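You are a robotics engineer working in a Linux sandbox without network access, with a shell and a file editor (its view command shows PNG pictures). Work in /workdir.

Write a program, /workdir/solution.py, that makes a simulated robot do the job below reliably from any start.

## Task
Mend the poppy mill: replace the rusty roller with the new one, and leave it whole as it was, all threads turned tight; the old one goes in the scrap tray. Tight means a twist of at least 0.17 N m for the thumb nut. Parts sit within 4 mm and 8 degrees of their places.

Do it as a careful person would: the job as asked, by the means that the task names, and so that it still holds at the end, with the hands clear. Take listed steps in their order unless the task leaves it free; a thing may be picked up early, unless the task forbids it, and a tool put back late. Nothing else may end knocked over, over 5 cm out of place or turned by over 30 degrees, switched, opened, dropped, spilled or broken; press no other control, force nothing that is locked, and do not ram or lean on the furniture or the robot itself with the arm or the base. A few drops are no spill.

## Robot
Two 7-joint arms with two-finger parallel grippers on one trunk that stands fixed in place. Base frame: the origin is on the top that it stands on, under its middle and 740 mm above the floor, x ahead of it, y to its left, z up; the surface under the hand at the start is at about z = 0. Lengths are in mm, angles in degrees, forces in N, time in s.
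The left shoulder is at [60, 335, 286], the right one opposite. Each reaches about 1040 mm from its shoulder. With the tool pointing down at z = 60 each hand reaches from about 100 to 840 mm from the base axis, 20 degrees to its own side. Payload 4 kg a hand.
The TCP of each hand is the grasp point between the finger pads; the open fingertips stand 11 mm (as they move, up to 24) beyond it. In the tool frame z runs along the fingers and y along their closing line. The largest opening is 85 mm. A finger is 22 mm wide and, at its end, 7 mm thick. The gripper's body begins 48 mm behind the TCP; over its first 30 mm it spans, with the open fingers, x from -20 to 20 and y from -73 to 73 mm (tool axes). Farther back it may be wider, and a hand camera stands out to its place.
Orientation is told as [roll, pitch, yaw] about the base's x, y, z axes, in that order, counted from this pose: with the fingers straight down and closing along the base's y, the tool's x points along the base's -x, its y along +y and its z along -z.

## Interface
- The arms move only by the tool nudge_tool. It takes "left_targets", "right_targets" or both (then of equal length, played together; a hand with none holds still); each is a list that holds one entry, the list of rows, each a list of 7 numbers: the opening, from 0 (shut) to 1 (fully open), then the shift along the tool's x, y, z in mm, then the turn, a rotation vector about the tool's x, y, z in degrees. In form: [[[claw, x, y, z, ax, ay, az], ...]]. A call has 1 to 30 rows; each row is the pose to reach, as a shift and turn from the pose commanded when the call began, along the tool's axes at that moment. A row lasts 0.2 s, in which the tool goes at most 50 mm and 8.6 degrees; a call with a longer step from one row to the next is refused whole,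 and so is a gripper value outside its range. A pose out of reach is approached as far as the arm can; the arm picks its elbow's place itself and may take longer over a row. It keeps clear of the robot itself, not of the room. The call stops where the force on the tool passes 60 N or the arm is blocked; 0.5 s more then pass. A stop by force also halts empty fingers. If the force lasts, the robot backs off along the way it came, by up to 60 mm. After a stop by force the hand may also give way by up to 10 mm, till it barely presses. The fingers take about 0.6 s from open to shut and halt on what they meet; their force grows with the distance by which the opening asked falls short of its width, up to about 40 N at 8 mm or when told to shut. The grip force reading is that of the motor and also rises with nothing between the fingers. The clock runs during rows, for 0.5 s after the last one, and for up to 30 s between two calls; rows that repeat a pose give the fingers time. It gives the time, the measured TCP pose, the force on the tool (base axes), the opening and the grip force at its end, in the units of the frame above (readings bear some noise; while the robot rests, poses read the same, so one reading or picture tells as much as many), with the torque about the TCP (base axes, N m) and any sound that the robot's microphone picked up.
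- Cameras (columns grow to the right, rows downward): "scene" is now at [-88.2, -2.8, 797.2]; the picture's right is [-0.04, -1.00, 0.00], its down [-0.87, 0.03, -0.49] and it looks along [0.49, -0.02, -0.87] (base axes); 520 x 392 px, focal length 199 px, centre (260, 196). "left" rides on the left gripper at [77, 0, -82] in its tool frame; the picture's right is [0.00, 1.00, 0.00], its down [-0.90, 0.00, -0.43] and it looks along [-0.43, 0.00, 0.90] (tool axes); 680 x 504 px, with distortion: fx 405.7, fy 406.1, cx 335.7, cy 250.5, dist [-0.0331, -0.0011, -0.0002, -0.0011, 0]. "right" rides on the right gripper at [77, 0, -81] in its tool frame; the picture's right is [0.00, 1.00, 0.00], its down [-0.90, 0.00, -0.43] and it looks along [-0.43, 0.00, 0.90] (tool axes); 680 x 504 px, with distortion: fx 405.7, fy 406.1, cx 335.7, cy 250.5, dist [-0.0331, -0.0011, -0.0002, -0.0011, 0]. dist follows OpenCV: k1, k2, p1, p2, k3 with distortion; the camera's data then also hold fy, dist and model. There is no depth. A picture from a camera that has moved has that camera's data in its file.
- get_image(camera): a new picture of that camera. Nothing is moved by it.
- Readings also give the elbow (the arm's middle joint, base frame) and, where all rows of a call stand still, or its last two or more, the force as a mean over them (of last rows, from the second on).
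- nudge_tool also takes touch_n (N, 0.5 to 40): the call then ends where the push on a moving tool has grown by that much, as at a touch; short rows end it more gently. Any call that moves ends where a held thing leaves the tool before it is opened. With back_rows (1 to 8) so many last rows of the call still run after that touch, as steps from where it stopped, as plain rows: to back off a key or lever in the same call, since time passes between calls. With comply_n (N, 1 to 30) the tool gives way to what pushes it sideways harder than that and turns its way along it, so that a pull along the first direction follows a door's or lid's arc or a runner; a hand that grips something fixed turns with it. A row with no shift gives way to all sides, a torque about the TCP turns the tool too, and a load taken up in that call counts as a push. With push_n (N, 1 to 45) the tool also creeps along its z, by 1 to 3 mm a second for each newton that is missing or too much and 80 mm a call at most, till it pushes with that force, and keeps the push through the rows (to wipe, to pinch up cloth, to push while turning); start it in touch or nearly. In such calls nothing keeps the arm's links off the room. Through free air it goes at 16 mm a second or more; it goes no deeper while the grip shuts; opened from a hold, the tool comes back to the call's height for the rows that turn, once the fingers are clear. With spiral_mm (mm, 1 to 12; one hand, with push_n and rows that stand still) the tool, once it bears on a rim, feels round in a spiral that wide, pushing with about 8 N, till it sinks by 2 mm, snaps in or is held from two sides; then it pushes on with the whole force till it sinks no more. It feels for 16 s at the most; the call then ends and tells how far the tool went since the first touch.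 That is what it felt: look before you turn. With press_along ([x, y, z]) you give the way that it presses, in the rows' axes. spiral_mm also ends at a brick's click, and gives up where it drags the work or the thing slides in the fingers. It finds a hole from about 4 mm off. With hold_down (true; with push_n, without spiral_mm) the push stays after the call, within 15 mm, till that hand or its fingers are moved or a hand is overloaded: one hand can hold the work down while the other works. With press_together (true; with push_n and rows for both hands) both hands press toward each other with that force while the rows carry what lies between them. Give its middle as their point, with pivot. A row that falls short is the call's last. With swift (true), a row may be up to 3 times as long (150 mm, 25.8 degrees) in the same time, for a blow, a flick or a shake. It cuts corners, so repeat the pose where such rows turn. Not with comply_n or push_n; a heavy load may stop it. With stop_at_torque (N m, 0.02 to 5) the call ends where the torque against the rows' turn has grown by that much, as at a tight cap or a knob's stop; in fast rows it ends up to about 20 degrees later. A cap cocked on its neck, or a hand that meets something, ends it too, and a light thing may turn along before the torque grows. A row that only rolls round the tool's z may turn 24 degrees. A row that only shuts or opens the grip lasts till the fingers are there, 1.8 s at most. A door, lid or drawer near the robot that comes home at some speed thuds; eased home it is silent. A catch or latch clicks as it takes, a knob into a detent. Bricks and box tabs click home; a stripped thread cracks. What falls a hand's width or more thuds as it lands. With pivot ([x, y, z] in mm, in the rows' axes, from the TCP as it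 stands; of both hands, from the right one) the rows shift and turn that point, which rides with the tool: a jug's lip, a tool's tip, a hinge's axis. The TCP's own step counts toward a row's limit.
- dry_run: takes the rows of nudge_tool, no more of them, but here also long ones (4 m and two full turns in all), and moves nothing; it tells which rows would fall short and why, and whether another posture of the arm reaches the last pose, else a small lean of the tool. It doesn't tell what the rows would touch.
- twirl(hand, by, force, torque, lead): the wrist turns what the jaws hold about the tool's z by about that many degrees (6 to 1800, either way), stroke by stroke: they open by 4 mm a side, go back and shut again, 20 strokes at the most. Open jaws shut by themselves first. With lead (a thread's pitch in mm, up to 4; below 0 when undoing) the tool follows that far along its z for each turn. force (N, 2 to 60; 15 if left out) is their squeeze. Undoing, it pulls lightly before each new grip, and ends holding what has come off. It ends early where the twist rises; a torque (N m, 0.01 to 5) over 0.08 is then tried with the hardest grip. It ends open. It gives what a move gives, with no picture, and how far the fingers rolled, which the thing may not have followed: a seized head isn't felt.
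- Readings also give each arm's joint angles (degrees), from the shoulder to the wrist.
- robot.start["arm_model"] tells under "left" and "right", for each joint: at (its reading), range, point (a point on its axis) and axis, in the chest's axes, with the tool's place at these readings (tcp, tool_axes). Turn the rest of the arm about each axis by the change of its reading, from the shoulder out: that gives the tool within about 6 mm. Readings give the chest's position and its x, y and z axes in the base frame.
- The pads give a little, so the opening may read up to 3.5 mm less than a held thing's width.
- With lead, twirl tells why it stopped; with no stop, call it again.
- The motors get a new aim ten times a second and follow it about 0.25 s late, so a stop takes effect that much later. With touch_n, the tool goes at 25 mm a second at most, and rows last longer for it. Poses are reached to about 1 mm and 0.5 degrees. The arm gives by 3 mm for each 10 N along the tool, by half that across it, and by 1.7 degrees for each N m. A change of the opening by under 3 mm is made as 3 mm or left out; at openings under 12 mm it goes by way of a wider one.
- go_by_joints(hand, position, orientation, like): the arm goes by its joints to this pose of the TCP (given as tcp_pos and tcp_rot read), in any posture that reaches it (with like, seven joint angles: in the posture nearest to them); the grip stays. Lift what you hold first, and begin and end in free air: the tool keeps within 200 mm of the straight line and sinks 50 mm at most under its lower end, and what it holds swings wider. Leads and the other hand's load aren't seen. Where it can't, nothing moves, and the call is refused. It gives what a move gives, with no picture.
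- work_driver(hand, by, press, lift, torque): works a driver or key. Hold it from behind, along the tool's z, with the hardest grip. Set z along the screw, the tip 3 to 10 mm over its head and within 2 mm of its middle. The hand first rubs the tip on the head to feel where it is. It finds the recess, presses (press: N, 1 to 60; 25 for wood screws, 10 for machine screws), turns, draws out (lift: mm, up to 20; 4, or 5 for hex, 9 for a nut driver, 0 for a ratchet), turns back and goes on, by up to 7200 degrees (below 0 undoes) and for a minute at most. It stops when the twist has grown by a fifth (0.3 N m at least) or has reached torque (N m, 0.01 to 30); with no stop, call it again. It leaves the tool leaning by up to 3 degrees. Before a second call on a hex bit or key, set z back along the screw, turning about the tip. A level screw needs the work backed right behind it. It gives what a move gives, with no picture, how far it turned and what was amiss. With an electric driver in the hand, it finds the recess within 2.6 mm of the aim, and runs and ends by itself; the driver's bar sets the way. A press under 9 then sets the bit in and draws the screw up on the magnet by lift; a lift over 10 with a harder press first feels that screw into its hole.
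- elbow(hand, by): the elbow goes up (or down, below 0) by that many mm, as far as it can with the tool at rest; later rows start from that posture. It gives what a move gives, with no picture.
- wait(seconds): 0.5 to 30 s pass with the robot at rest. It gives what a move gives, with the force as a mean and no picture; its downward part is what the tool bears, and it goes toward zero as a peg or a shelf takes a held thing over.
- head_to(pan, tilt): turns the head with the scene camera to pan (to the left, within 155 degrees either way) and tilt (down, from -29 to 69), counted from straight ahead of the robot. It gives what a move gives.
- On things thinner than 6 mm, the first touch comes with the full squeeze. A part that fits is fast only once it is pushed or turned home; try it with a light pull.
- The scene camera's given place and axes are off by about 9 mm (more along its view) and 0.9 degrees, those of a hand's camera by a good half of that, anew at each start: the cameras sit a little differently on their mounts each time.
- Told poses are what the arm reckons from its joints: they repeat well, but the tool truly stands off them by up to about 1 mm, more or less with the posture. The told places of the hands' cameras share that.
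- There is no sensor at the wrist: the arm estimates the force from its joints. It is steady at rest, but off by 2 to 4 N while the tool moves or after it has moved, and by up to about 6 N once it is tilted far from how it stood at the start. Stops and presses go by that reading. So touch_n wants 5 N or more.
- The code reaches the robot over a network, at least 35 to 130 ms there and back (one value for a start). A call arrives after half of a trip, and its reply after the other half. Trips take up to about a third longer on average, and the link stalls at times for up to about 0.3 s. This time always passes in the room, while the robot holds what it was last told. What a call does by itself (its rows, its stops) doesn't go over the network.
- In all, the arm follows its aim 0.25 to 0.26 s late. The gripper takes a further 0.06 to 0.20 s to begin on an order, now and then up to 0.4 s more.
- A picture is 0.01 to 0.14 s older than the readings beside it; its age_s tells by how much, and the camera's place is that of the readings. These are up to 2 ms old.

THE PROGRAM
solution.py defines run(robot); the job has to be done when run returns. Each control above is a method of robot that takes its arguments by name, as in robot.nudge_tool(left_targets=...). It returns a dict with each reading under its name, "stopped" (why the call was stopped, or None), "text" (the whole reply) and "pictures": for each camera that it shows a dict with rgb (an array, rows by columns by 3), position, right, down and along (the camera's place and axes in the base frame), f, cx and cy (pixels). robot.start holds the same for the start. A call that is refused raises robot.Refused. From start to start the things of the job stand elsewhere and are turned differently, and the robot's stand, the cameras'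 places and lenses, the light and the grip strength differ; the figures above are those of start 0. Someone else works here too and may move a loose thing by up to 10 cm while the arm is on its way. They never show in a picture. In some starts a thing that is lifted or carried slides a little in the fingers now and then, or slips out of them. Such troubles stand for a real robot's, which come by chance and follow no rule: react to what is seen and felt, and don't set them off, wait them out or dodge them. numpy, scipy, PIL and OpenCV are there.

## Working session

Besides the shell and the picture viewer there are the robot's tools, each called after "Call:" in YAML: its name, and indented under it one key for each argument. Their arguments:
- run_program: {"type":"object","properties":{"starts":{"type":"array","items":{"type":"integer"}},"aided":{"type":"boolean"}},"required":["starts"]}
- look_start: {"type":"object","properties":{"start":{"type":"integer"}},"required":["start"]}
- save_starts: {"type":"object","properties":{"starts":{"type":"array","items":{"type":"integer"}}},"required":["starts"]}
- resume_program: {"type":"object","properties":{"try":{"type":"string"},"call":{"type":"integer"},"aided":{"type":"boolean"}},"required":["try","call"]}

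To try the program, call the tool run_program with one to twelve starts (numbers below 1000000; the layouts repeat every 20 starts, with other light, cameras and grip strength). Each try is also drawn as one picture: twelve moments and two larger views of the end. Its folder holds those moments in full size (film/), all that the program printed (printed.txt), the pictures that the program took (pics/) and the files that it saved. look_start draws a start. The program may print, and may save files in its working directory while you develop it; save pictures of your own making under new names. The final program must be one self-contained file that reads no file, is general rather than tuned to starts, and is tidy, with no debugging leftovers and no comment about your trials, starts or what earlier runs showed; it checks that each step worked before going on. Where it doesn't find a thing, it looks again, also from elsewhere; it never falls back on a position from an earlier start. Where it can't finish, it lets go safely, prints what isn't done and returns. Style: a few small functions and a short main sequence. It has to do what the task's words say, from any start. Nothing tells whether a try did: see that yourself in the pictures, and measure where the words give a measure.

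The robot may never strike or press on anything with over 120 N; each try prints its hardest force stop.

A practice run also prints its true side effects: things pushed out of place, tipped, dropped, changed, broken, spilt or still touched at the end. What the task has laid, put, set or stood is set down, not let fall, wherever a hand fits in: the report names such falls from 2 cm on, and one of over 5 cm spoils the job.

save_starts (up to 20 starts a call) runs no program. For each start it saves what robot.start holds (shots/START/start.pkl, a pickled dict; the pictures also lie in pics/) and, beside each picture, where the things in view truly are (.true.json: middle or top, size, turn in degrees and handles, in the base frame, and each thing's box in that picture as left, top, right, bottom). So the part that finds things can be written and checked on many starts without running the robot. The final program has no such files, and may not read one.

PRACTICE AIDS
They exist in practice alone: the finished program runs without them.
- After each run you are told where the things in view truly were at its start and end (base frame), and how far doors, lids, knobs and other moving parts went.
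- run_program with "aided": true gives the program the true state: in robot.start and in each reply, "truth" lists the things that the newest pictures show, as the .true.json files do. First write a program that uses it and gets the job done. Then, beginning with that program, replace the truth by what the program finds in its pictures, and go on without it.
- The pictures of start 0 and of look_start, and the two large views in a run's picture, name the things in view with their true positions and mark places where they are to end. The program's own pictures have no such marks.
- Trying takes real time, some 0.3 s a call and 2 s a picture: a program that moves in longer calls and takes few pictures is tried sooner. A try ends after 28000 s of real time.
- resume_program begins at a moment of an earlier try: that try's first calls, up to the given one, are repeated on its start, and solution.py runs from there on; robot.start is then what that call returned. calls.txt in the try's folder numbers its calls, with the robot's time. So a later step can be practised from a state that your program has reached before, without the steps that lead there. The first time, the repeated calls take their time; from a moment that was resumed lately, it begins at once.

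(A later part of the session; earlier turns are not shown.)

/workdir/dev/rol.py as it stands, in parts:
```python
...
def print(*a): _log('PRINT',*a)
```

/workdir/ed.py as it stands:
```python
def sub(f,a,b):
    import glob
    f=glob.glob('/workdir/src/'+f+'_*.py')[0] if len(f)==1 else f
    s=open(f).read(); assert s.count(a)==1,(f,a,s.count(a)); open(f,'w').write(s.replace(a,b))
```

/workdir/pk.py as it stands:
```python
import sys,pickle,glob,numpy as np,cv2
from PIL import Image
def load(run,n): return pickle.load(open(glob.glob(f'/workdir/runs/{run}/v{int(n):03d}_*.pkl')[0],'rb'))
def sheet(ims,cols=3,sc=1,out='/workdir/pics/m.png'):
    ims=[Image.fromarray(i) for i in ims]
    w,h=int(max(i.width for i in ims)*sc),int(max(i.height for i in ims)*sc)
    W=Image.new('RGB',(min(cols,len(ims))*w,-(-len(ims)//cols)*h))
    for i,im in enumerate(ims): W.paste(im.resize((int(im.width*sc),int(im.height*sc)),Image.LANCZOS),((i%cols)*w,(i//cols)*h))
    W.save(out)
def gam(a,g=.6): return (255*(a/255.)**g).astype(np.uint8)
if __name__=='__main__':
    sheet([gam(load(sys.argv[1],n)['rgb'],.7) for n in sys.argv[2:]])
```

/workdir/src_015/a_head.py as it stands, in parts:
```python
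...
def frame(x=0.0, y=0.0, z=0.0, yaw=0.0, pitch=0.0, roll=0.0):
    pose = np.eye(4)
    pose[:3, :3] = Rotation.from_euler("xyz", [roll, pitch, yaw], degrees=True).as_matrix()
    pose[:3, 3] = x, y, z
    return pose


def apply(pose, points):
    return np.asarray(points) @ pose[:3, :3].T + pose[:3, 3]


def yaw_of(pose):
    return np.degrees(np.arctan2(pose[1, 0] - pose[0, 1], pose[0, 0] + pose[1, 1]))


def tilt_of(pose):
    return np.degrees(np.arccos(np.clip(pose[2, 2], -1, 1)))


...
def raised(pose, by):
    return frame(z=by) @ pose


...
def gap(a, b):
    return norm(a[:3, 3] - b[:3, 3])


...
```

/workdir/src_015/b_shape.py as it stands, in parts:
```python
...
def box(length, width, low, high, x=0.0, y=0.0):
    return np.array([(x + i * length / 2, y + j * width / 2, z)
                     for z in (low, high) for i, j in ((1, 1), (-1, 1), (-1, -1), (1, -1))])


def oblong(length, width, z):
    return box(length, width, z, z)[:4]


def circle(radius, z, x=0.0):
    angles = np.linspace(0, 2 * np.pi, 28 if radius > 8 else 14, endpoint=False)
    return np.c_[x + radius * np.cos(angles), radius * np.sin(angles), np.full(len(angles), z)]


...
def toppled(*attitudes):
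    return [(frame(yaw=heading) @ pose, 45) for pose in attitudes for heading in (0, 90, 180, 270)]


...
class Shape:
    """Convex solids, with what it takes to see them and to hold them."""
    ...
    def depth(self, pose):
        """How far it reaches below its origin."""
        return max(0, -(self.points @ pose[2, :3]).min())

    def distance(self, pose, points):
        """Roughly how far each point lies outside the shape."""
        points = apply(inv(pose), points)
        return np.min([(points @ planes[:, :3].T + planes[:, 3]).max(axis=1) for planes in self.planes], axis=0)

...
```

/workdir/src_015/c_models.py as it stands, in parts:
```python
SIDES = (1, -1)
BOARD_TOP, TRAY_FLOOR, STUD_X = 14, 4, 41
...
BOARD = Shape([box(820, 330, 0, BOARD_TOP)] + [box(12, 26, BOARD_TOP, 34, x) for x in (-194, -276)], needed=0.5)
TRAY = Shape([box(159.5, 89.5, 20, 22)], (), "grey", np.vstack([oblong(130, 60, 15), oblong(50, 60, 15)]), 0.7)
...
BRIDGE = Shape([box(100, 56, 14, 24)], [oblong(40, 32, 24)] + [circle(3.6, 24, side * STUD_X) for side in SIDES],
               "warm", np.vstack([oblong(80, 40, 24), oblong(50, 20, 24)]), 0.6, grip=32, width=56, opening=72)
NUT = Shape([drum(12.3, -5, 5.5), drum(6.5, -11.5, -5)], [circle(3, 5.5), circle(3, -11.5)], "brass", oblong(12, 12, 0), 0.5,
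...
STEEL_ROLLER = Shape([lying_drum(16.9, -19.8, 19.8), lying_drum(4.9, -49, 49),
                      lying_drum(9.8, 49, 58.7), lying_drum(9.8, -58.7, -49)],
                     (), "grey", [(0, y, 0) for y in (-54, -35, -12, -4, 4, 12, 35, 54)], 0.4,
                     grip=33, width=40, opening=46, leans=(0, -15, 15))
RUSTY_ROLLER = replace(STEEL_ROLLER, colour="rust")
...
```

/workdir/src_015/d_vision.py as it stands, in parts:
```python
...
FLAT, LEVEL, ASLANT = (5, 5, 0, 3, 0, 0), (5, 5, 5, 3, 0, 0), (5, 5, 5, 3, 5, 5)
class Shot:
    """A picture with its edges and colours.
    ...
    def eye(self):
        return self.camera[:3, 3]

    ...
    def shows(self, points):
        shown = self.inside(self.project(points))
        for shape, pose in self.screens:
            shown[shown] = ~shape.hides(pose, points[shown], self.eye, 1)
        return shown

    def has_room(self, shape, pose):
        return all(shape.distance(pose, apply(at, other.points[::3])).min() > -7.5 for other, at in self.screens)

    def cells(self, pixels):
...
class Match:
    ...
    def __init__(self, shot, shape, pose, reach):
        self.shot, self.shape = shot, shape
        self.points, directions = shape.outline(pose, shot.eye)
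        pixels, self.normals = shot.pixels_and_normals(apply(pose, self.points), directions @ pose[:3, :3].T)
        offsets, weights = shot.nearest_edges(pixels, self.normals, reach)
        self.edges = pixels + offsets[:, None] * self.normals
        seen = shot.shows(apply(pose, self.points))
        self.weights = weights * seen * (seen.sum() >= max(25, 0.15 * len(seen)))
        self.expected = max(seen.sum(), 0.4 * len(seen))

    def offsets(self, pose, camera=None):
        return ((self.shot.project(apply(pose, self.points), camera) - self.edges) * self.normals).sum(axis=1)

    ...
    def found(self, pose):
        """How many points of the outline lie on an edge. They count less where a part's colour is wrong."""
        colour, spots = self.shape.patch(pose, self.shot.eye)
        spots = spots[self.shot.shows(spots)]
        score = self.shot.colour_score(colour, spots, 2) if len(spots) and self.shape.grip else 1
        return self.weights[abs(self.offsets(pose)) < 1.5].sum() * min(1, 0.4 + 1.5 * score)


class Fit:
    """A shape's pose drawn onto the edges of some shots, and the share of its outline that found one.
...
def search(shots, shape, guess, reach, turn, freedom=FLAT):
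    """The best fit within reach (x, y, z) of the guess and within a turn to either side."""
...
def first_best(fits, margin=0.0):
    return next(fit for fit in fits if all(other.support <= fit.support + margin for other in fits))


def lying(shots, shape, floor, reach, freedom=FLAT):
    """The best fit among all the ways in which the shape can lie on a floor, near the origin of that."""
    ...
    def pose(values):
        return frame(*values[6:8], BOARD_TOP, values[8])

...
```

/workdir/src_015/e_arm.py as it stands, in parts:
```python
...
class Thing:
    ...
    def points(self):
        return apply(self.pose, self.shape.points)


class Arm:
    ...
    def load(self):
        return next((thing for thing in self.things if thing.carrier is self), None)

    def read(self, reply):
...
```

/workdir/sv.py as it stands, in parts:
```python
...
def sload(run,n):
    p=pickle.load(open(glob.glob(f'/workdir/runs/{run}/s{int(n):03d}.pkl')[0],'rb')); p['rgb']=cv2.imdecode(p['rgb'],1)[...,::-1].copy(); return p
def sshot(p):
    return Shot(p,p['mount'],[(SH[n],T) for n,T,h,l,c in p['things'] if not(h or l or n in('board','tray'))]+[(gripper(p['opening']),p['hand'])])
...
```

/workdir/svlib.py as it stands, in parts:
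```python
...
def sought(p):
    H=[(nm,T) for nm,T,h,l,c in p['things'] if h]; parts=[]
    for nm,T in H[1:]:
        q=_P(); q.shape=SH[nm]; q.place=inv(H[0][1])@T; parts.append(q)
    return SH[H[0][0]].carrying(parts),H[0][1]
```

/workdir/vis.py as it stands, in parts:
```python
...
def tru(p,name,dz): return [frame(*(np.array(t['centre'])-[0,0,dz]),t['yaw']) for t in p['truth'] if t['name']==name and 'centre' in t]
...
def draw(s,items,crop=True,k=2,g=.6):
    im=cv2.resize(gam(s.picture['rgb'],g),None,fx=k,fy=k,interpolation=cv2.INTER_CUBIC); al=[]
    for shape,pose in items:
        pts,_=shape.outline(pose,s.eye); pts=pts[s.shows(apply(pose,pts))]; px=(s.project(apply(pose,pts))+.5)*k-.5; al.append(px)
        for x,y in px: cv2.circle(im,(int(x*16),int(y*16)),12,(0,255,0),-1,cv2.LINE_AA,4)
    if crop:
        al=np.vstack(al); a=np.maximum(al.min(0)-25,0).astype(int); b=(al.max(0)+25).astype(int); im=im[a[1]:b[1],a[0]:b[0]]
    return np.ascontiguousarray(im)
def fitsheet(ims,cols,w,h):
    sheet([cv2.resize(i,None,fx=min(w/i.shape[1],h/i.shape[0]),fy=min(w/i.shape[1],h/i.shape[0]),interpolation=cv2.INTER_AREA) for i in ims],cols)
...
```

```bash
cd /workdir; cat svlib.py; cat t_hop2.py; cat t_hop2.sh; cat tv.py; cat sv.py; python3 ev.py 015 | cut -c1-420
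```

```text
exec(open('/workdir/sv.py').read().split("if __name__")[0])
import re
def checks(runglob,name,kind='CHECK'):
    for f in sorted(glob.glob(f'/workdir/runs/{runglob}/log.txt')):
        st=''
        for l in open(f):
            if l.startswith('=='): st=l.split()[1]
            m=re.search(kind+' '+name+r' s(\d+)',l)
            if m: yield f.split('/')[-2],int(m[1]),st,l
class _P: pass
def sought(p):
    H=[(nm,T) for nm,T,h,l,c in p['things'] if h]; parts=[]
    for nm,T in H[1:]:
        q=_P(); q.shape=SH[nm]; q.place=inv(H[0][1])@T; parts.append(q)
    return SH[H[0][0]].carrying(parts),H[0][1]
exec(open('/workdir/svlib.py').read())
import sys
ims=[]; _r=rocked; L=[]
def rocked(a,b,f):
    g=_r(a,b,f); L.append('%02.0f/%d>%02.0f/%d'%(100*f.support,tilt_of(f.pose),100*g.support,tilt_of(g.pose))+'*'*int(norm(apply(g.pose,(0,0,43.7))-T['centre'])<35)); return g
for a in sys.argv[2:]:
    run,n=a.split(':'); p=sload(f'014_start{run}',n); s=sshot(p); T=[t for t in p['truth'] if t['name']=='poppy hopper'][0]; last=sought(p)[1][:2,3]; last=last+np.sign(T['centre'][:2]-last)*np.maximum(0,abs(T['centre'][:2]-last)-130); L.clear()
    t0=time.process_time(); f=lying([s],HOPPER,frame(*last,14),(170,170,0),ASLANT); m=f.matches[0]
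    print(a,*L,'err',(apply(f.pose,(0,0,43.7))-T['centre']).round(),T['tilt'],'seen %d/%d'%(s.shows(apply(f.pose,m.points)).sum(),len(m.points)),'cpu%.0f'%(time.process_time()-t0))
    ims.append(draw(s,[(HOPPER,f.pose)],k=3))
pickle.dump(ims,open('/tmp/ims%s.pkl'%sys.argv[1],'wb'))
python3 t_hop2.py 1 411:25 401:33 402:19 400:29 405:22 415:19 409:22 411:28 > /tmp/o1 & python3 t_hop2.py 2 418:19 403:19 409:30 401:36 402:22 407:19 417:27 415:30 > /tmp/o2; wait; cat /tmp/o1 /tmp/o2; python3 -c "
exec(open('/workdir/svlib.py').read())
fitsheet(pickle.load(open('/tmp/ims1.pkl','rb'))+pickle.load(open('/tmp/ims2.pkl','rb')),6,210,190)"
# crops round a thing (truth): python3 tv.py n=poppy\ hopper r=90 012/301:28 ...  (r=mm half size)
exec(open('/workdir/svlib.py').read())
ims=[]; R=70; N='thumb nut'; W=260
for a in sys.argv[1:]:
    if a[:2]=='r=': R=int(a[2:]); continue
    if a[:2]=='w=': W=int(a[2:]); continue
    if a[:2]=='n=': N=a[2:]; continue
    run,n=a.split(':'); p=sload(run.replace('/','_start'),n); s=sshot(p); h=[T for nm,T,h,l,c in p['things'] if h][0][:3,3]
    T=sorted([t for t in p['truth'] or [] if t['name']==N and 'centre' in t],key=lambda t:norm(t['centre']-h)-t.get('tilt',0))
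    c=np.array(T[0]['centre']) if T else h; r=int(R*405/norm(c-s.eye)); print(a,T[:1] and [T[0][k] for k in ('centre','yaw','tilt')])
    ims.append(cv2.resize(gam(cv2.getRectSubPix(p['rgb'],(2*r,2*r),tuple(s.project(c))),.6),(W,W),interpolation=cv2.INTER_CUBIC))
sheet(ims,1300//W)
# view sNNN.pkl shots: python3 sv.py [-c] [-t] run:n ...   (-c crop round hidden things, draws believed (green) and true (red) outlines)
import sys
exec(open('/workdir/vis.py').read())
SH={'mill':STAND,'hopper':HOPPER,'bridge':BRIDGE,'thumb nut':NUT,'rusty roller':RUSTY_ROLLER,'crank roller':STEEL_ROLLER,'new roller':STEEL_ROLLER,'tray':TRAY,'board':BOARD}
def sload(run,n):
    p=pickle.load(open(glob.glob(f'/workdir/runs/{run}/s{int(n):03d}.pkl')[0],'rb')); p['rgb']=cv2.imdecode(p['rgb'],1)[...,::-1].copy(); return p
def sshot(p):
    return Shot(p,p['mount'],[(SH[n],T) for n,T,h,l,c in p['things'] if not(h or l or n in('board','tray'))]+[(gripper(p['opening']),p['hand'])])
if __name__=='__main__':
    ims=[]; fl=[a for a in sys.argv[1:] if a[0]=='-']
    for a in sys.argv[1:]:
        if a[0]=='-': continue
        run,n=a.split(':'); p=sload(run.replace('/','_start'),n); s=sshot(p)
        items=[(SH[n],T) for n,T,h,l,c in p['things'] if h]
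        if '-n' in fl: ims.append(gam(p['rgb'],.7))
        else: ims.append(draw(s,items,crop='-c' in fl,k=3 if '-c' in fl else 1))
    if '-c' in fl: fitsheet(ims,4,400,360)
    else: sheet(ims,2 if len(ims)<5 else 3,1 if len(ims)<5 else .75)
424 K 0.3; DROP; F bridge s61(339,4,165)e141 1/66; PRINT Stopped: the bridge is not to be found. Not done: park the bridge, scrap the rusty r; END rt1224 cpu126
426 !nut not come up; F s25(262,-98,118)e2 0/0; !nut not come up; F s31(260,-106,118)e3 0/0; !nut not come up; F s37(258,-109,121)e2 0/0; !nut not come up; F s47(284,-31,118)e2 0/0; !nut not come up; F s53(283,-30,118)e2 0/0; !nut not come up; F s59(283,-30,118)e2 0/0; !nut not come up; F s65(286,-29,120)e1 1/0; !nut not come up; F s71(286,-30,120)e1 3/0; !nut not come up; F s77(286,-29,122)e1 2/0; !nut not come up; 
428 K 0.2; DROP; F bridge s33(438,100,-1)e15 0/180; !bridge not where; F bridge s39(445,142,0)e14 0/180; !bridge not where; F bridge s45(445,141,0)e14 0/180; !bridge not where; F bridge s51(447,201,0)e14 0/180; !bridge not where; F bridge s57(444,142,0)e14 0/180; !bridge not where; F bridge s63(444,142,-0)e14 0/180; K 0.7; DROP; F rusty roller s73(311,-208,37)e1 9/28; K 0.7; DROP; F new roller s114(339,63,179)e112 2/
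430 K 0.2; DROP; F bridge s33(311,-68,0)e14 0/180; !bridge met something; F bridge s37(311,-68,0)e14 0/180; !bridge met something; F bridge s41(311,-69,0)e14 0/180; !bridge met something; F bridge s45(311,-69,0)e14 0/180; !bridge met something; F bridge s49(311,-68,0)e14 0/180; !bridge met something; F bridge s53(311,-69,0)e14 0/180; !bridge met something; F bridge s57(311,-69,0)e14 0/180; !bridge met something; F br
432 K 0.3; DROP; F bridge s63(305,41,161)e140 3/66; PRINT Stopped: the bridge is not to be found. Not done: park the bridge, scrap the rusty r; END rt1352 cpu145
433 K 0.9; DROP; F bridge s33(468,166,0)e14 0/180; !bridge not where; F bridge s39(405,166,0)e14 0/180; !bridge not where; F bridge s45(425,206,-0)e14 0/180; !bridge not where; F bridge s51(406,169,-0)e14 0/180; !bridge not where; F bridge s57(425,208,-0)e14 0/180; !bridge not where; F bridge s61(358,240,-0)e14 0/180; !bridge not where; F bridge s67(406,168,-0)e14 1/180; !bridge not where; F bridge s73(426,207,0)e14 
434 K 0.1; DROP; F bridge s33(274,60,-0)e14 0/180; !bridge met something; F bridge s37(274,60,0)e14 0/180; !bridge met something; F bridge s41(274,60,0)e14 0/180; !bridge not where; F bridge s47(256,133,-0)e14 0/180; !bridge not where; F bridge s53(256,134,-0)e14 0/180; !bridge not where; F bridge s59(447,143,0)e14 0/180; !bridge not where; F bridge s65(256,134,0)e14 0/180; !bridge not where; F bridge s71(447,143,0)e
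435 !nut slipped; F s29(402,30,26)e1 0/0; K 0.1; DROP; F bridge s41(253,-2,81)e1 30/30; K 0.0; DROP; F rusty roller s51(251,46,76)e0 10/5; K 0.4; DROP; F new roller s62(306,191,34)e1 11/16; inst; K 0.8; DROP; F bridge s103(258,10,180)e103 2/24; PRINT Stopped: the bridge is not to be found. Not done: install the bridge, install the th; END rt1767 cpu184
436 K 0.8; DROP; F bridge s33(410,25,14)e1 0/0; K 0.9; DROP; F rusty roller s43(327,-318,34)e1 2/19; K 0.9; DROP; F new roller s52(251,-97,76)e1 9/11; inst; K 1.0; DROP; F bridge s67(268,-103,101)e1 35/35; inst; !bridge not where; inst; !tray. mended; END rt1387 cpu92
437 K 0.2; DROP; F bridge s63(310,-124,167)e103 2/82; PRINT Stopped: the bridge is not to be found. Not done: park the bridge, scrap the rusty r; END rt1331 cpu150
439 K 0.1; DROP; F bridge s33(387,-42,10)e14 18/161; !bridge fell short; PRINT On the way to park the bridge: stopped in row 2 (right hand): the force on the tool ; !bridge fell short; !bridge fell short; !bridge fell short; !bridge fell short; !bridge fell short; !bridge fell short; !bridge fell short; !bridge fell short; !bridge fell short; PRINT Stopped: too many mishaps with the bridge. Not done: park the bridge,
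449 K 0.1; DROP; F bridge s33(362,-62,82)e1 30/31; K 0.4; DROP; F rusty roller s43(283,-238,31)e0 0/72; K 1.0; DROP; F new roller s52(326,-95,76)e0 10/34; inst; K 1.0; DROP; F bridge s92(341,-100,160)e61 2/35; PRINT Stopped: the bridge is not to be found. Not done: install the bridge, install the th; END rt1545 cpu150
```

```bash
cd /workdir; python3 - <<'E'
from ed import sub
sub('c','''BRIDGE = Shape([box(100, 56, 14, 24)], [oblong(40, 32, 24)] + [circle(3.6, 24, side * STUD_X) for side in SIDES],
''','''BRIDGE = Shape([box(100, 56, 14, 24)] + [box(12, 10, 0, 14, x, y) for x, y, _ in oblong(2 * STUD_X, 35, 0)],
               [hole for z in (14, 24) for hole in (oblong(40, 32, z), circle(3.6, z, STUD_X), circle(3.6, z, -STUD_X))],
''')
E
cat vis.py | head -40
cat > t_br.py <<'E'
exec(open('/workdir/svlib.py').read())
ims=[]
for run,ns in (('428',(31,32,33)),('433',(37,38,39)),('434',(45,46,47))):
    P=[sload(f'015_start{run}',n) for n in ns]; S=[sshot(p) for p in P]; T=[t for t in P[-1]['truth'] if t['name']=='bearing bridge'][0]
    f=search(S,BRIDGE,frame(*T['centre'],T['yaw'],0,180)@frame(z=-12),(6,6,0),90); print(T,f.support,f.pose[:3,3],yaw_of(f.pose))
    ims+=[draw(s,[(BRIDGE,f.pose)],k=3) for s in S[1:]]
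fitsheet(ims,3,500,400)
E
python3 t_br.py
```

```text
import os; os.environ['OMP_NUM_THREADS']='1'; os.environ['OPENBLAS_NUM_THREADS']='1'
import glob,pickle,time
for f in sorted(glob.glob('/workdir/src/[a-d]_*.py')): exec(open(f).read())
from pk import sheet,gam,load
np.set_printoptions(precision=2,suppress=True,linewidth=170)
DOWN=np.diag([-1.,1,-1])
def pics(run,tag): return [dict(pickle.load(open(f,'rb')),file=f) for f in sorted(glob.glob(f'/workdir/runs/{run}/v*_{tag}.pkl'))]
def hand(p):
    H=np.eye(4); H[:3,:3]=p['R']@DOWN; H[:3,3]=p['p']; return H
def shot(p,mount=np.eye(4),scr=()): return Shot(p,mount,[(gripper(p['opening']),hand(p)),*scr])
def tru(p,name,dz): return [frame(*(np.array(t['centre'])-[0,0,dz]),t['yaw']) for t in p['truth'] if t['name']==name and 'centre' in t]
def six(T): return np.r_[T[:3,3],Rotation.from_matrix(T[:3,:3]).as_euler('xyz',degrees=True)[::-1]]
def draw(s,items,crop=True,k=2,g=.6):
    im=cv2.resize(gam(s.picture['rgb'],g),None,fx=k,fy=k,interpolation=cv2.INTER_CUBIC); al=[]
    for shape,pose in items:
        pts,_=shape.outline(pose,s.eye); pts=pts[s.shows(apply(pose,pts))]; px=(s.project(apply(pose,pts))+.5)*k-.5; al.append(px)
        for x,y in px: cv2.circle(im,(int(x*16),int(y*16)),12,(0,255,0),-1,cv2.LINE_AA,4)
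    if crop:
        al=np.vstack(al); a=np.maximum(al.min(0)-25,0).astype(int); b=(al.max(0)+25).astype(int); im=im[a[1]:b[1],a[0]:b[0]]
    return np.ascontiguousarray(im)
def fitsheet(ims,cols,w,h):
    sheet([cv2.resize(i,None,fx=min(w/i.shape[1],h/i.shape[0]),fy=min(w/i.shape[1],h/i.shape[0]),interpolation=cv2.INTER_AREA) for i in ims],cols)
KINDS={'poppy mill stand':(STAND,51.7,0),'bearing bridge':(BRIDGE,12,0),'thumb nut':(NUT,-3,0),'poppy hopper':(HOPPER,43.7,0),'roller':(STEEL_ROLLER,0,90),'rusty roller':(RUSTY_ROLLER,0,90),'scrap tray':(TRAY,11,0)}
def world(p):
    return [(n,sh,T@frame(yaw=a)) for n,(sh,dz,a) in KINDS.items() for T in tru(p,n,dz)]
{'name': 'bearing bridge', 'centre': [438.0, 100.0, 26.0], 'size': [100.0, 56.0, 24.0], 'yaw': 22.0, 'tilt': 180, 'foot_top_z': [14.0, 38.0]} 0.619453806037259 [438.26 100.17  38.  ] 0.0
{'name': 'bearing bridge', 'centre': [404.0, 166.0, 26.0], 'size': [100.0, 56.0, 24.0], 'yaw': -92.0, 'tilt': 180, 'foot_top_z': [14.0, 38.0]} 0.6383570105939671 [405.01 166.54  38.  ] 0.0
{'name': 'bearing bridge', 'centre': [257.0, 133.0, 26.0], 'size': [100.0, 56.0, 24.0], 'yaw': 87.0, 'tilt': 180, 'foot_top_z': [14.0, 38.0]} 0.7348123133162721 [256.36 133.49  38.  ] 0.0
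```

View /workdir/pics/m.png

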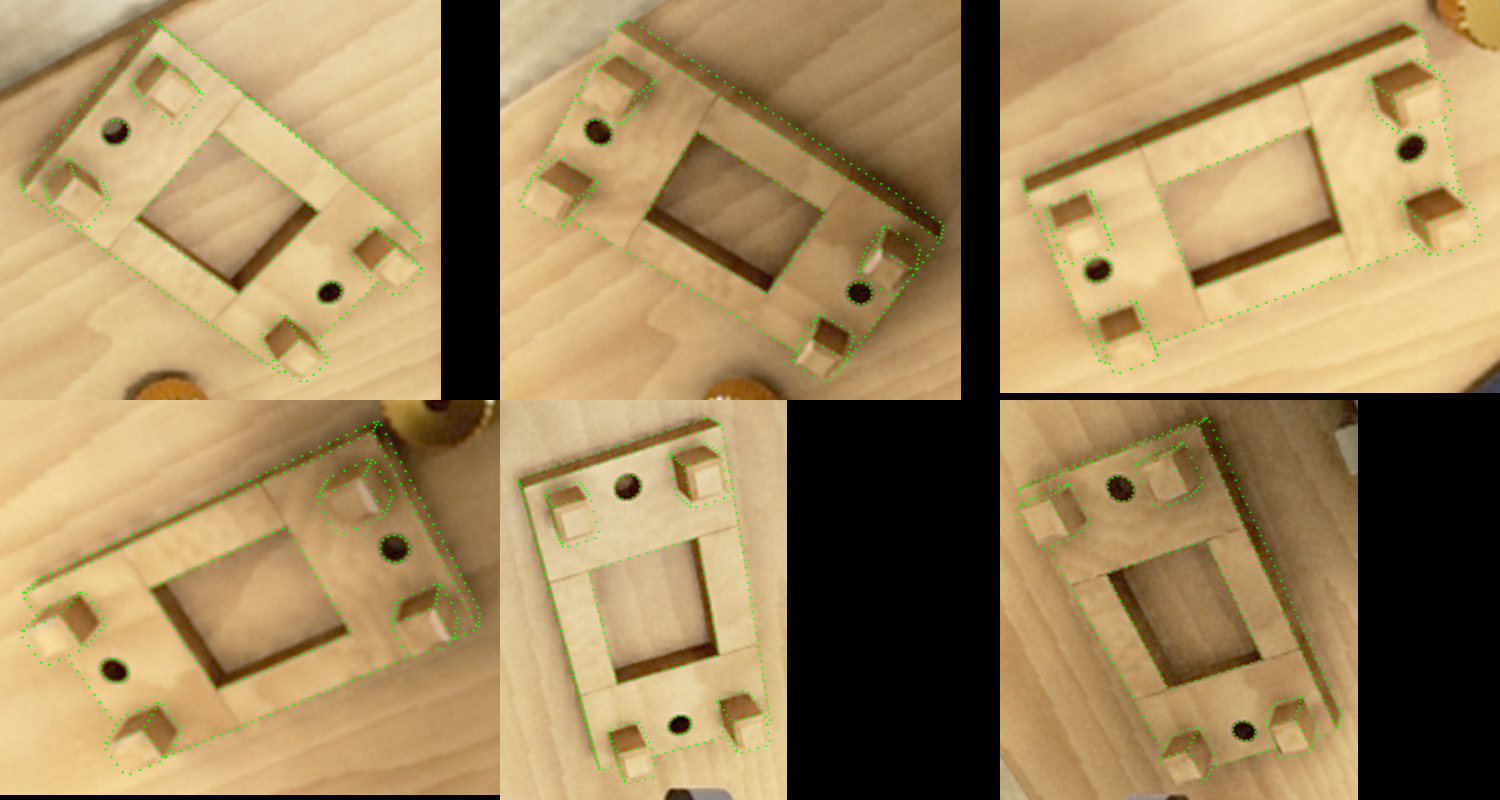

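```bash
cd /workdir; cat > t_br.py <<'E'
exec(open('/workdir/svlib.py').read())
D=[]
for run,ns in (('428',(32,33)),('433',(38,39)),('434',(46,47))):
    P=[sload(f'015_start{run}',n) for n in ns]; S=[sshot(p) for p in P]; T=[t for t in P[-1]['truth'] if t['name']=='bearing bridge'][0]
    f=search(S,BRIDGE,frame(*T['centre'],T['yaw'],0,180)@frame(z=-12),(6,6,0),10); D.append((S,f.pose))
def sc(l,w,x0,y0,z0):
    B=replace(BRIDGE,solids=[box(100, 56, 14, 24)] + [box(l, w, z0, 14, x, y) for x, y, _ in oblong(2*x0, 2*y0, 0)])
    r=[]
    for S,p in D:
        f=Fit(S,B,p,FLAT); r.append(sum((m.weights*np.exp(-m.offsets(f.pose)**2)).sum() for m in f.matches)/sum(m.expected for m in f.matches))
    return np.mean(r),f.support
v=np.array([8,8.5,41,17.5,0.])
for it in range(2):
    for i in range(5):
        c=[v+np.eye(5)[i]*d for d in (-1,-.5,0,.5,1)]; s=[sc(*x) for x in c]; v=c[np.argmax([x[0] for x in s])]; print(v,np.array(s).T)
E
python3 t_br.py | tail -10
```

```text
[10.   9.5 41.  18.   1. ] [[0.57 0.58 0.61 0.62 0.63]
 [0.78 0.81 0.82 0.82 0.82]]
[10.   9.5 41.  18.   1. ] [[0.61 0.63 0.63 0.61 0.58]
 [0.81 0.82 0.82 0.81 0.8 ]]
[10.   9.5 41.  18.   1. ] [[0.55 0.59 0.63 0.6  0.56]
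 [0.76 0.82 0.82 0.81 0.77]]
[10.   9.5 41.  18.   1. ] [[0.55 0.61 0.63 0.58 0.53]
 [0.75 0.8  0.82 0.8  0.74]]
[10.   9.5 41.  18.   1.5] [[0.6  0.62 0.63 0.63 0.62]
 [0.8  0.81 0.82 0.82 0.83]]
```

```bash
cd /workdir; python3 - <<'E'
from ed import sub
sub('c','''box(12, 10, 0, 14, x, y) for x, y, _ in oblong(2 * STUD_X, 35, 0)]''','''box(10, 9.5, 0, 14, x, y) for x, y, _ in oblong(2 * STUD_X, 35.5, 0)]''')
sub('c','''0.6, grip=32, width=56, opening=72)''','''0.6, grip=32, width=56, opening=72,
               rests=[(frame(), 90), (frame(pitch=180), 90), *toppled(frame(roll=66), frame(roll=30), frame(pitch=80), frame(pitch=25))])''')
E
cat > t_br.py <<'E'
exec(open('/workdir/svlib.py').read())
import sys
ims=[]; _r=rocked; L=[]
NM=os.environ.get('NM','bearing bridge'); SHP={'bearing bridge':BRIDGE,'roller':STEEL_ROLLER,'rusty roller':RUSTY_ROLLER}[NM]
def rocked(a,b,f):
    g=_r(a,b,f); L.append('%02.0f/%d>%02.0f/%d'%(100*f.support,tilt_of(f.pose),100*g.support,tilt_of(g.pose))+'*'*int(norm(apply(g.pose,SHP.middle)-T['centre'])<20)); return g
for a in sys.argv[2:]:
    run,n=a.split(':'); p=sload(run.replace('/','_start') if '/' in run else f'015_start{run}',n); s=sshot(p); T=max([t for t in p['truth'] if t['name']==NM],key=lambda t:t.get('tilt',0)); last=sought(p)[1][:2,3]; last=last+np.sign(T['centre'][:2]-last)*np.maximum(0,abs(T['centre'][:2]-last)-130); L.clear()
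    mill=[x[1] for x in p['things'] if x[0]=='mill'][0]
    t0=time.process_time(); f=lying([s],SHP,frame(*last,14),(170,170,0),ASLANT); L.append('|'); g=lying([s],SHP,raised(mill,74),(56,56,0),ASLANT); f=first_best([f,g]); m=f.matches[0]
    print(a,*L,'err',(apply(f.pose,SHP.middle)-T['centre']).round(),T['tilt'],'z',T['centre'][2],'seen %d/%d'%(s.shows(apply(f.pose,m.points)).sum(),len(m.points)),'cpu%.0f'%(time.process_time()-t0))
    ims.append(draw(s,[(SHP,f.pose)],k=3))
pickle.dump(ims,open('/tmp/ims%s.pkl'%sys.argv[1],'wb'))
E
cat > t_br.sh <<'E'
python3 t_br.py 1 $1 > /tmp/o1 & python3 t_br.py 2 $2 > /tmp/o2; wait; cat /tmp/o1 /tmp/o2; python3 -c "
exec(open('/workdir/svlib.py').read())
fitsheet(pickle.load(open('/tmp/ims1.pkl','rb'))+pickle.load(open('/tmp/ims2.pkl','rb')),6,230,210)"
E
for r in 424 426 428 430 432 433 434 435 436 437 439 449; do echo -n "$r: "; grep -n 'DROPPED bridge\|CHECK\|FIND' runs/015_start$r/log.txt | grep -B1 'DROPPED' | grep -o ' s[0-9]*' | tr '\n' ' '; echo; done
```

```text
424:  s30 
426:  s96  s138 
428:  s30 
430:  s30 
432:  s30 
433:  s30 
434:  s30 
435:  s35  s70 
436:  s30  s61 
437:  s30 
439:  s30 
449:  s30  s61 
```

```bash
cd /workdir; time bash t_br.sh "424:31 426:97 426:139 428:31 430:31 432:31 433:31 434:31" "435:36 435:71 436:31 436:62 437:31 439:31 449:31 449:62"
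```

```text
424:31 73/81>82/81 67/66>67/66* 61/67>71/72 | 63/81>63/81 53/79>68/79 51/0>55/0 err [ 87. -49.  34.] 66 z 39.0 seen 289/370 cpu37
426:97 75/52>85/51 75/73>82/74 54/26>54/26 | 89/35>89/35* 59/63>59/63 58/6>58/6 err [-2. -0. -1.] 35 z 111.0 seen 290/290 cpu35
426:139 92/6>92/6* 91/10>94/9* 88/8>92/7* | 51/78>51/78 47/64>47/64 45/25>45/25 err [-5. -2. -7.] 0 z 26.0 seen 256/256 cpu32
428:31 88/0>88/0* 88/4>88/4* 87/7>87/7* | 58/79>58/79 52/6>52/6 46/25>46/25 err [ -0.   1. -15.] 180 z 26.0 seen 196/208 cpu32
430:31 89/67>89/67 84/67>84/67 81/0>81/0* | 54/67>54/67 53/6>53/6 50/27>50/27 err [47. 14. 12.] 180 z 26.0 seen 119/256 cpu31
432:31 72/66>72/66* 50/20>50/20* 49/21>49/21* | 47/0>61/8 45/33>48/36 44/71>51/71 err [-1.  0. -0.] 66 z 39.0 seen 284/284 cpu35
433:31 93/1>93/1* 90/10>93/1* 82/178>82/178* | 52/73>52/73 46/26>46/26 42/25>67/50 err [  1.   1. -15.] 180 z 26.0 seen 256/256 cpu34
434:31 84/1>87/11 80/179>80/179* 68/16>88/11 | 45/80>45/80 45/21>45/21 44/28>48/33 err [ -7.   0. -24.] 180 z 26.0 seen 275/282 cpu33
435:36 71/20>71/20 68/26>70/20 68/27>68/27 | 74/80>74/80 58/3>58/3 51/25>63/13 err [24. 86. 37.] 30 z 91.0 seen 192/211 cpu33
435:71 71/81>76/81 67/82>79/84 67/17>89/23* | 58/0>61/6 57/23>89/23* 54/29>64/13 err [-1. -2. -3.] 24 z 91.0 seen 302/306 cpu38
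436:31 91/6>91/6* 91/6>91/6* 85/6>91/6* | 48/25>54/36 45/65>45/65 44/3>44/3 err [-1. -1. -3.] 0 z 26.0 seen 282/282 cpu34
436:62 58/82>61/82 53/55>61/56 48/78>48/78 | 87/35>87/35* 60/5>60/5 52/80>54/80 err [ 1.  1. -0.] 35 z 111.0 seen 290/290 cpu34
437:31 69/81>69/81* 53/81>69/81* 48/28>48/28 | 54/1>54/1 50/14>58/18 49/67>58/70 err [-1. -1. -2.] 82 z 77.0 seen 338/342 cpu34
439:31 59/1>79/18* 58/169>82/161* 57/68>65/68 | 52/80>52/80 47/82>75/85 43/20>45/15 err [-0.  0. -0.] 161 z 34.0 seen 376/405 cpu36
449:31 80/72>80/72 71/76>71/76 64/14>82/33* | 57/11>82/32* 55/26>55/26 45/22>45/22 err [1. 1. 5.] 31 z 91.0 seen 279/282 cpu33
449:62 49/74>52/84 47/80>56/83 47/13>47/13 | 68/35>68/35* 63/81>63/81 50/4>50/4 err [-0. -0.  0.] 35 z 111.0 seen 310/311 cpu31
real	4m41.913s
user	9m6.968s
sys	0m0.205s
```

View /workdir/pics/m.png

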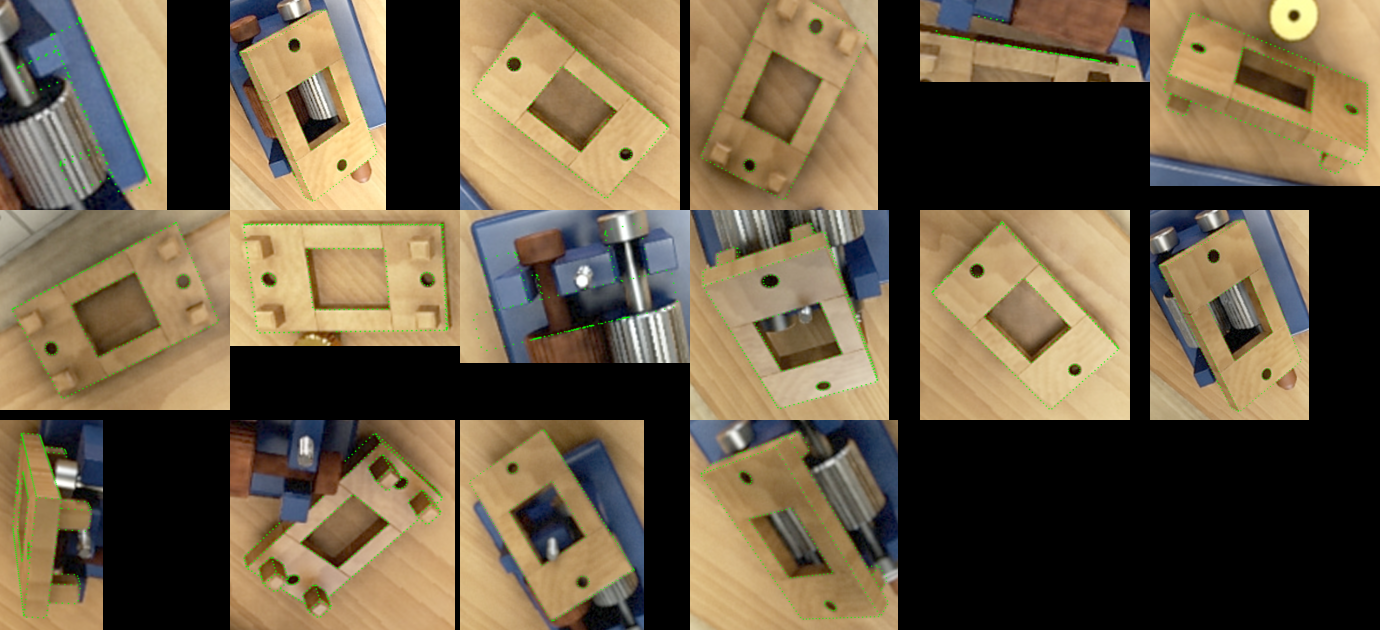

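```bash
cd /workdir; cat t_mill.py; python3 - <<'E'
from ed import sub
sub('d','''        return all(shape.distance(pose, apply(at, other.points[::3])).min() > -7.5 for other, at in self.screens)
''','''        rooms = [shape.distance(pose, apply(at, other.points[::3])).min() for other, at in self.screens]
        return min([*rooms, pose[2, 3] - shape.depth(pose) - BOARD_TOP if shape.grip else 0]) > -7.5
''')
sub('d','''        self.expected = max(seen.sum(), 0.4 * len(seen))
''','''        _, cell, crowd = np.unique(pixels // 4 @ (1, 1000), return_inverse=True, return_counts=True)
        self.shares = 1 / crowd[cell]    # edges that fall together in the picture count once
        self.expected = max(self.shares @ seen, 0.4 * self.shares.sum())
''')
sub('d','''        return self.weights[abs(self.offsets(pose)) < 1.5].sum() * min(1, 0.4 + 1.5 * score)''','''        return self.shares @ (self.weights * (abs(self.offsets(pose)) < 1.5)) * min(1, 0.4 + 1.5 * score)''')
sub('c','''np.vstack([oblong(80, 40, 24), oblong(50, 20, 24)])''','''np.vstack([oblong(80, 40, 19), oblong(50, 44, 19)])''')
E
time bash t_br.sh "424:31 426:139 428:31 430:31" "435:36 434:31 449:62 432:31"
```

```text
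exec(open('/workdir/svlib.py').read())
import sys,collections
rng=np.random.default_rng(0); name=sys.argv[1]; R=collections.defaultdict(list); F=[]
C=list(checks('013_*',name)); C=[C[i] for i in rng.permutation(len(C))[:int(sys.argv[2])]]
for run,n,st,l in C:
    p=sload(run,n); s=sshot(p); sh,T=sought(p); R[st].append((round(search([s],sh,T,(4,4,0),3).support,2),run[-3:],n))
    a=rng.uniform(0,7); r=rng.uniform(25,100); F.append(round(search([s],sh,sh.moved(T,frame(r*np.cos(a),r*np.sin(a),0,rng.uniform(-20,20))),(10,10,0),6).support,2))
for k,v in R.items(): print(name,k,len(v),[(float(a),b,c) for a,b,c in sorted(v)[:3]],'med',np.median([x[0] for x in v]))
print('false',np.sort(F)[-8:],np.median(F))
424:31 69/66>69/66* 50/67>68/68 45/25>48/24 | 52/0>52/0 49/26>49/26 44/23>44/23 err [-0.  0. -1.] 66 z 39.0 seen 330/330 cpu32
426:139 86/2>88/3* 83/1>88/3* 69/172>69/172* | 48/4>48/4 48/26>55/28 45/63>45/63 err [-3. -1. -4.] 0 z 26.0 seen 282/282 cpu32
428:31 79/177>79/177* 44/78>44/78 40/83>42/83 | 52/6>52/6 48/22>48/22 44/19>54/10 err [-0.  1. -1.] 180 z 26.0 seen 331/352 cpu31
430:31 80/179>80/179* 74/67>79/64 65/67>76/64 | 56/23>56/23 48/1>48/1 48/23>48/23 err [-0. -1. -2.] 180 z 26.0 seen 379/392 cpu31
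435:36 62/25>91/29* 60/21>60/21 59/26>65/20 | 58/80>58/80 52/25>52/25 52/30>52/30 err [-1. -1. -1.] 30 z 91.0 seen 311/316 cpu31
434:31 82/179>82/179* 43/73>43/73 42/81>42/81 | 47/4>47/4 46/21>46/21 43/28>51/9 err [-0.  0. -0.] 180 z 26.0 seen 412/417 cpu31
449:62 42/78>42/78 39/2>39/2 37/19>44/18 | 68/35>68/35* 45/81>45/81 41/28>41/28 err [-0. -0.  0.] 35 z 111.0 seen 310/311 cpu31
432:31 71/66>71/66* 45/28>45/28 36/39>61/50 | 51/0>51/0 45/54>48/53 45/20>48/22 err [-1.  0. -0.] 66 z 39.0 seen 284/284 cpu33
real	2m9.887s
user	4m15.680s
sys	0m0.222s
```

```bash
cd /workdir; (for n in mill bridge hopper tray; do python3 t_mill.py $n 70; done > /tmp/o1 2>&1 &) ; for n in "thumb nut" "new roller" "rusty roller"; do python3 t_mill.py "$n" 70; done > /tmp/o2 2>&1; sleep 20; cat /tmp/o1 /tmp/o2; cat t_scene.py | head -30
```

```text
mill install 31 [(0.63, '336', 43), (0.64, '333', 47), (0.65, '219', 77)] med 0.73
mill pick 21 [(0.63, '331', 33), (0.69, '219', 33), (0.7, '325', 27)] med 0.8
mill screw_down 18 [(0.65, '219', 63), (0.66, '325', 57), (0.68, '336', 55)] med 0.74
false [0.23 0.24 0.26 0.26 0.31 0.36 0.51 0.51] 0.14
thumb nut pick 34 [(0.66, '331', 22), (0.69, '338', 26), (0.7, '325', 24)] med 0.8
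thumb nut screw_down 21 [(0.7, '338', 70), (0.72, '336', 68), (0.74, '325', 70)] med 0.78
thumb nut park 7 [(0.81, '338', 23), (0.84, '323', 23), (0.86, '219', 23)] med 0.91
thumb nut install 8 [(0.54, '325', 64), (0.64, '336', 53), (0.67, '336', 62)] med 0.705
false [0.16 0.16 0.17 0.17 0.17 0.19 0.19 0.21] 0.05
new roller install 16 [(0.64, '219', 43), (0.65, '331', 40), (0.65, '334', 40)] med 0.77
new roller pick 16 [(0.48, '334', 39), (0.52, '325', 41), (0.63, '325', 42)] med 0.725
false [0.19 0.21 0.21 0.23 0.25 0.25 0.27 0.33] 0.07
rusty roller pick 16 [(0.44, '336', 36), (0.49, '333', 35), (0.55, '325', 38)] med 0.705
rusty roller scrap 8 [(0.2, '334', 37), (0.43, '325', 40), (0.46, '333', 37)] med 0.61
false [0.08 0.09 0.1  0.1  0.12 0.15 0.17 0.26] 0.04
from vis import *
import json,sys
ims=[]
for n in range(20):
    p=pickle.load(open(f'shots/{n}/start.pkl','rb'))['pictures']['scene']; p['truth']=json.load(open(f'shots/{n}/pics/000_scene.true.json'))['things']
    s=Shot(p,np.eye(4)); T=tru(p,'poppy mill board',17)[0]
    tray = search(s, TRAY, frame(350, 0, BOARD_TOP), (250, 600, 0), 90); o=[]
    for k in range(4):
        b = search(s, BOARD, frame(tray.pose[0, 3]+4*k, 3*k, 0, yaw_of(tray.pose)+.7*k), (120, 300, 30), 8,LEVEL); o.append('%.2f %d'%(b.support,gap(b.pose,T)))
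        if gap(b.pose,T)>45 or b.support<.55: print(six(inv(T)@b.pose))
    print(n,' | '.join(o))
    r,g,b=cv2.GaussianBlur(np.float32(p['rgb']),(0,0),1.2).transpose(2,0,1)+5
    ims.append(np.uint8(np.clip((g/r-.5)*500,0,255))[70:310,110:410])
sheet(ims,5,1)
```

```bash
cd /workdir; cat > t_scene.py <<'E'
from vis import *
import json,sys
o=[]
for d in sorted(glob.glob('shots/*')):
    p=pickle.load(open(f'{d}/start.pkl','rb'))['pictures']['scene']; p['truth']=json.load(open(f'{d}/pics/000_scene.true.json'))['things']
    shot=Shot(p,np.eye(4)); T=tru(p,'poppy mill board',17)[0]
    tray = search([shot], TRAY, frame(350, 0, BOARD_TOP), (250, 600, 0), 90)
    ends = [tray.pose @ frame(yaw=yaw) @ frame(-250, 0, -BOARD_TOP) for yaw in (0, 180)]
    B=[search([shot], BOARD, guess, (80, 80, 30), 5, LEVEL) for guess in ends]; b=first_best(B)
    o.append('%s: %.2f %.2f/%.2f %d'%(d[6:],tray.support,b.support,min(x.support for x in B),gap(b.pose,T)))
print(' | '.join(o))
E
python3 t_scene.py; cat /tmp/o1 | tail -n +5
```

```text
0: 0.98 0.83/0.41 13 | 1: 0.93 0.86/0.27 11 | 10: 0.89 0.81/0.23 24 | 11: 0.93 0.85/0.27 22 | 12: 0.93 0.87/0.40 25 | 13: 0.96 0.82/0.38 20 | 14: 0.91 0.80/0.27 12 | 15: 0.97 0.89/0.41 28 | 16: 0.97 0.90/0.40 28 | 17: 0.93 0.88/0.29 9 | 18: 0.93 0.78/0.35 24 | 19: 0.96 0.90/0.37 23 | 2: 0.92 0.85/0.28 13 | 3: 0.91 0.93/0.37 17 | 4: 0.95 0.89/0.37 12 | 5: 0.94 0.89/0.35 11 | 6: 0.89 0.87/0.32 24 | 7: 0.93 0.88/0.32 21 | 8: 0.95 0.89/0.39 14 | 9: 0.93 0.91/0.31 24
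bridge pick 34 [(0.71, '336', 45), (0.74, '331', 29), (0.75, '331', 45)] med 0.86
bridge install 16 [(0.64, '325', 49), (0.76, '323', 54), (0.77, '331', 46)] med 0.82
bridge park 8 [(0.71, '336', 32), (0.77, '323', 31), (0.8, '325', 34)] med 0.81
false [0.31 0.32 0.35 0.38 0.38 0.39 0.44 0.48] 0.135
hopper pick 38 [(0.73, '331', 18), (0.8, '325', 72), (0.85, '333', 69)] med 0.97
hopper park 9 [(0.98, '338', 19), (0.99, '333', 19), (1.0, '219', 19)] med 1.0
hopper install 13 [(0.39, '338', 75), (0.52, '323', 75), (0.75, '334', 70)] med 0.86
false [0.36 0.37 0.4  0.41 0.45 0.46 0.5  0.51] 0.125
tray scrap 8 [(0.91, '333', 36), (0.92, '219', 36), (0.92, '323', 36)] med 0.92
false [0.06 0.1  0.22 0.23 0.23 0.3  0.42 0.59] 0.23
```

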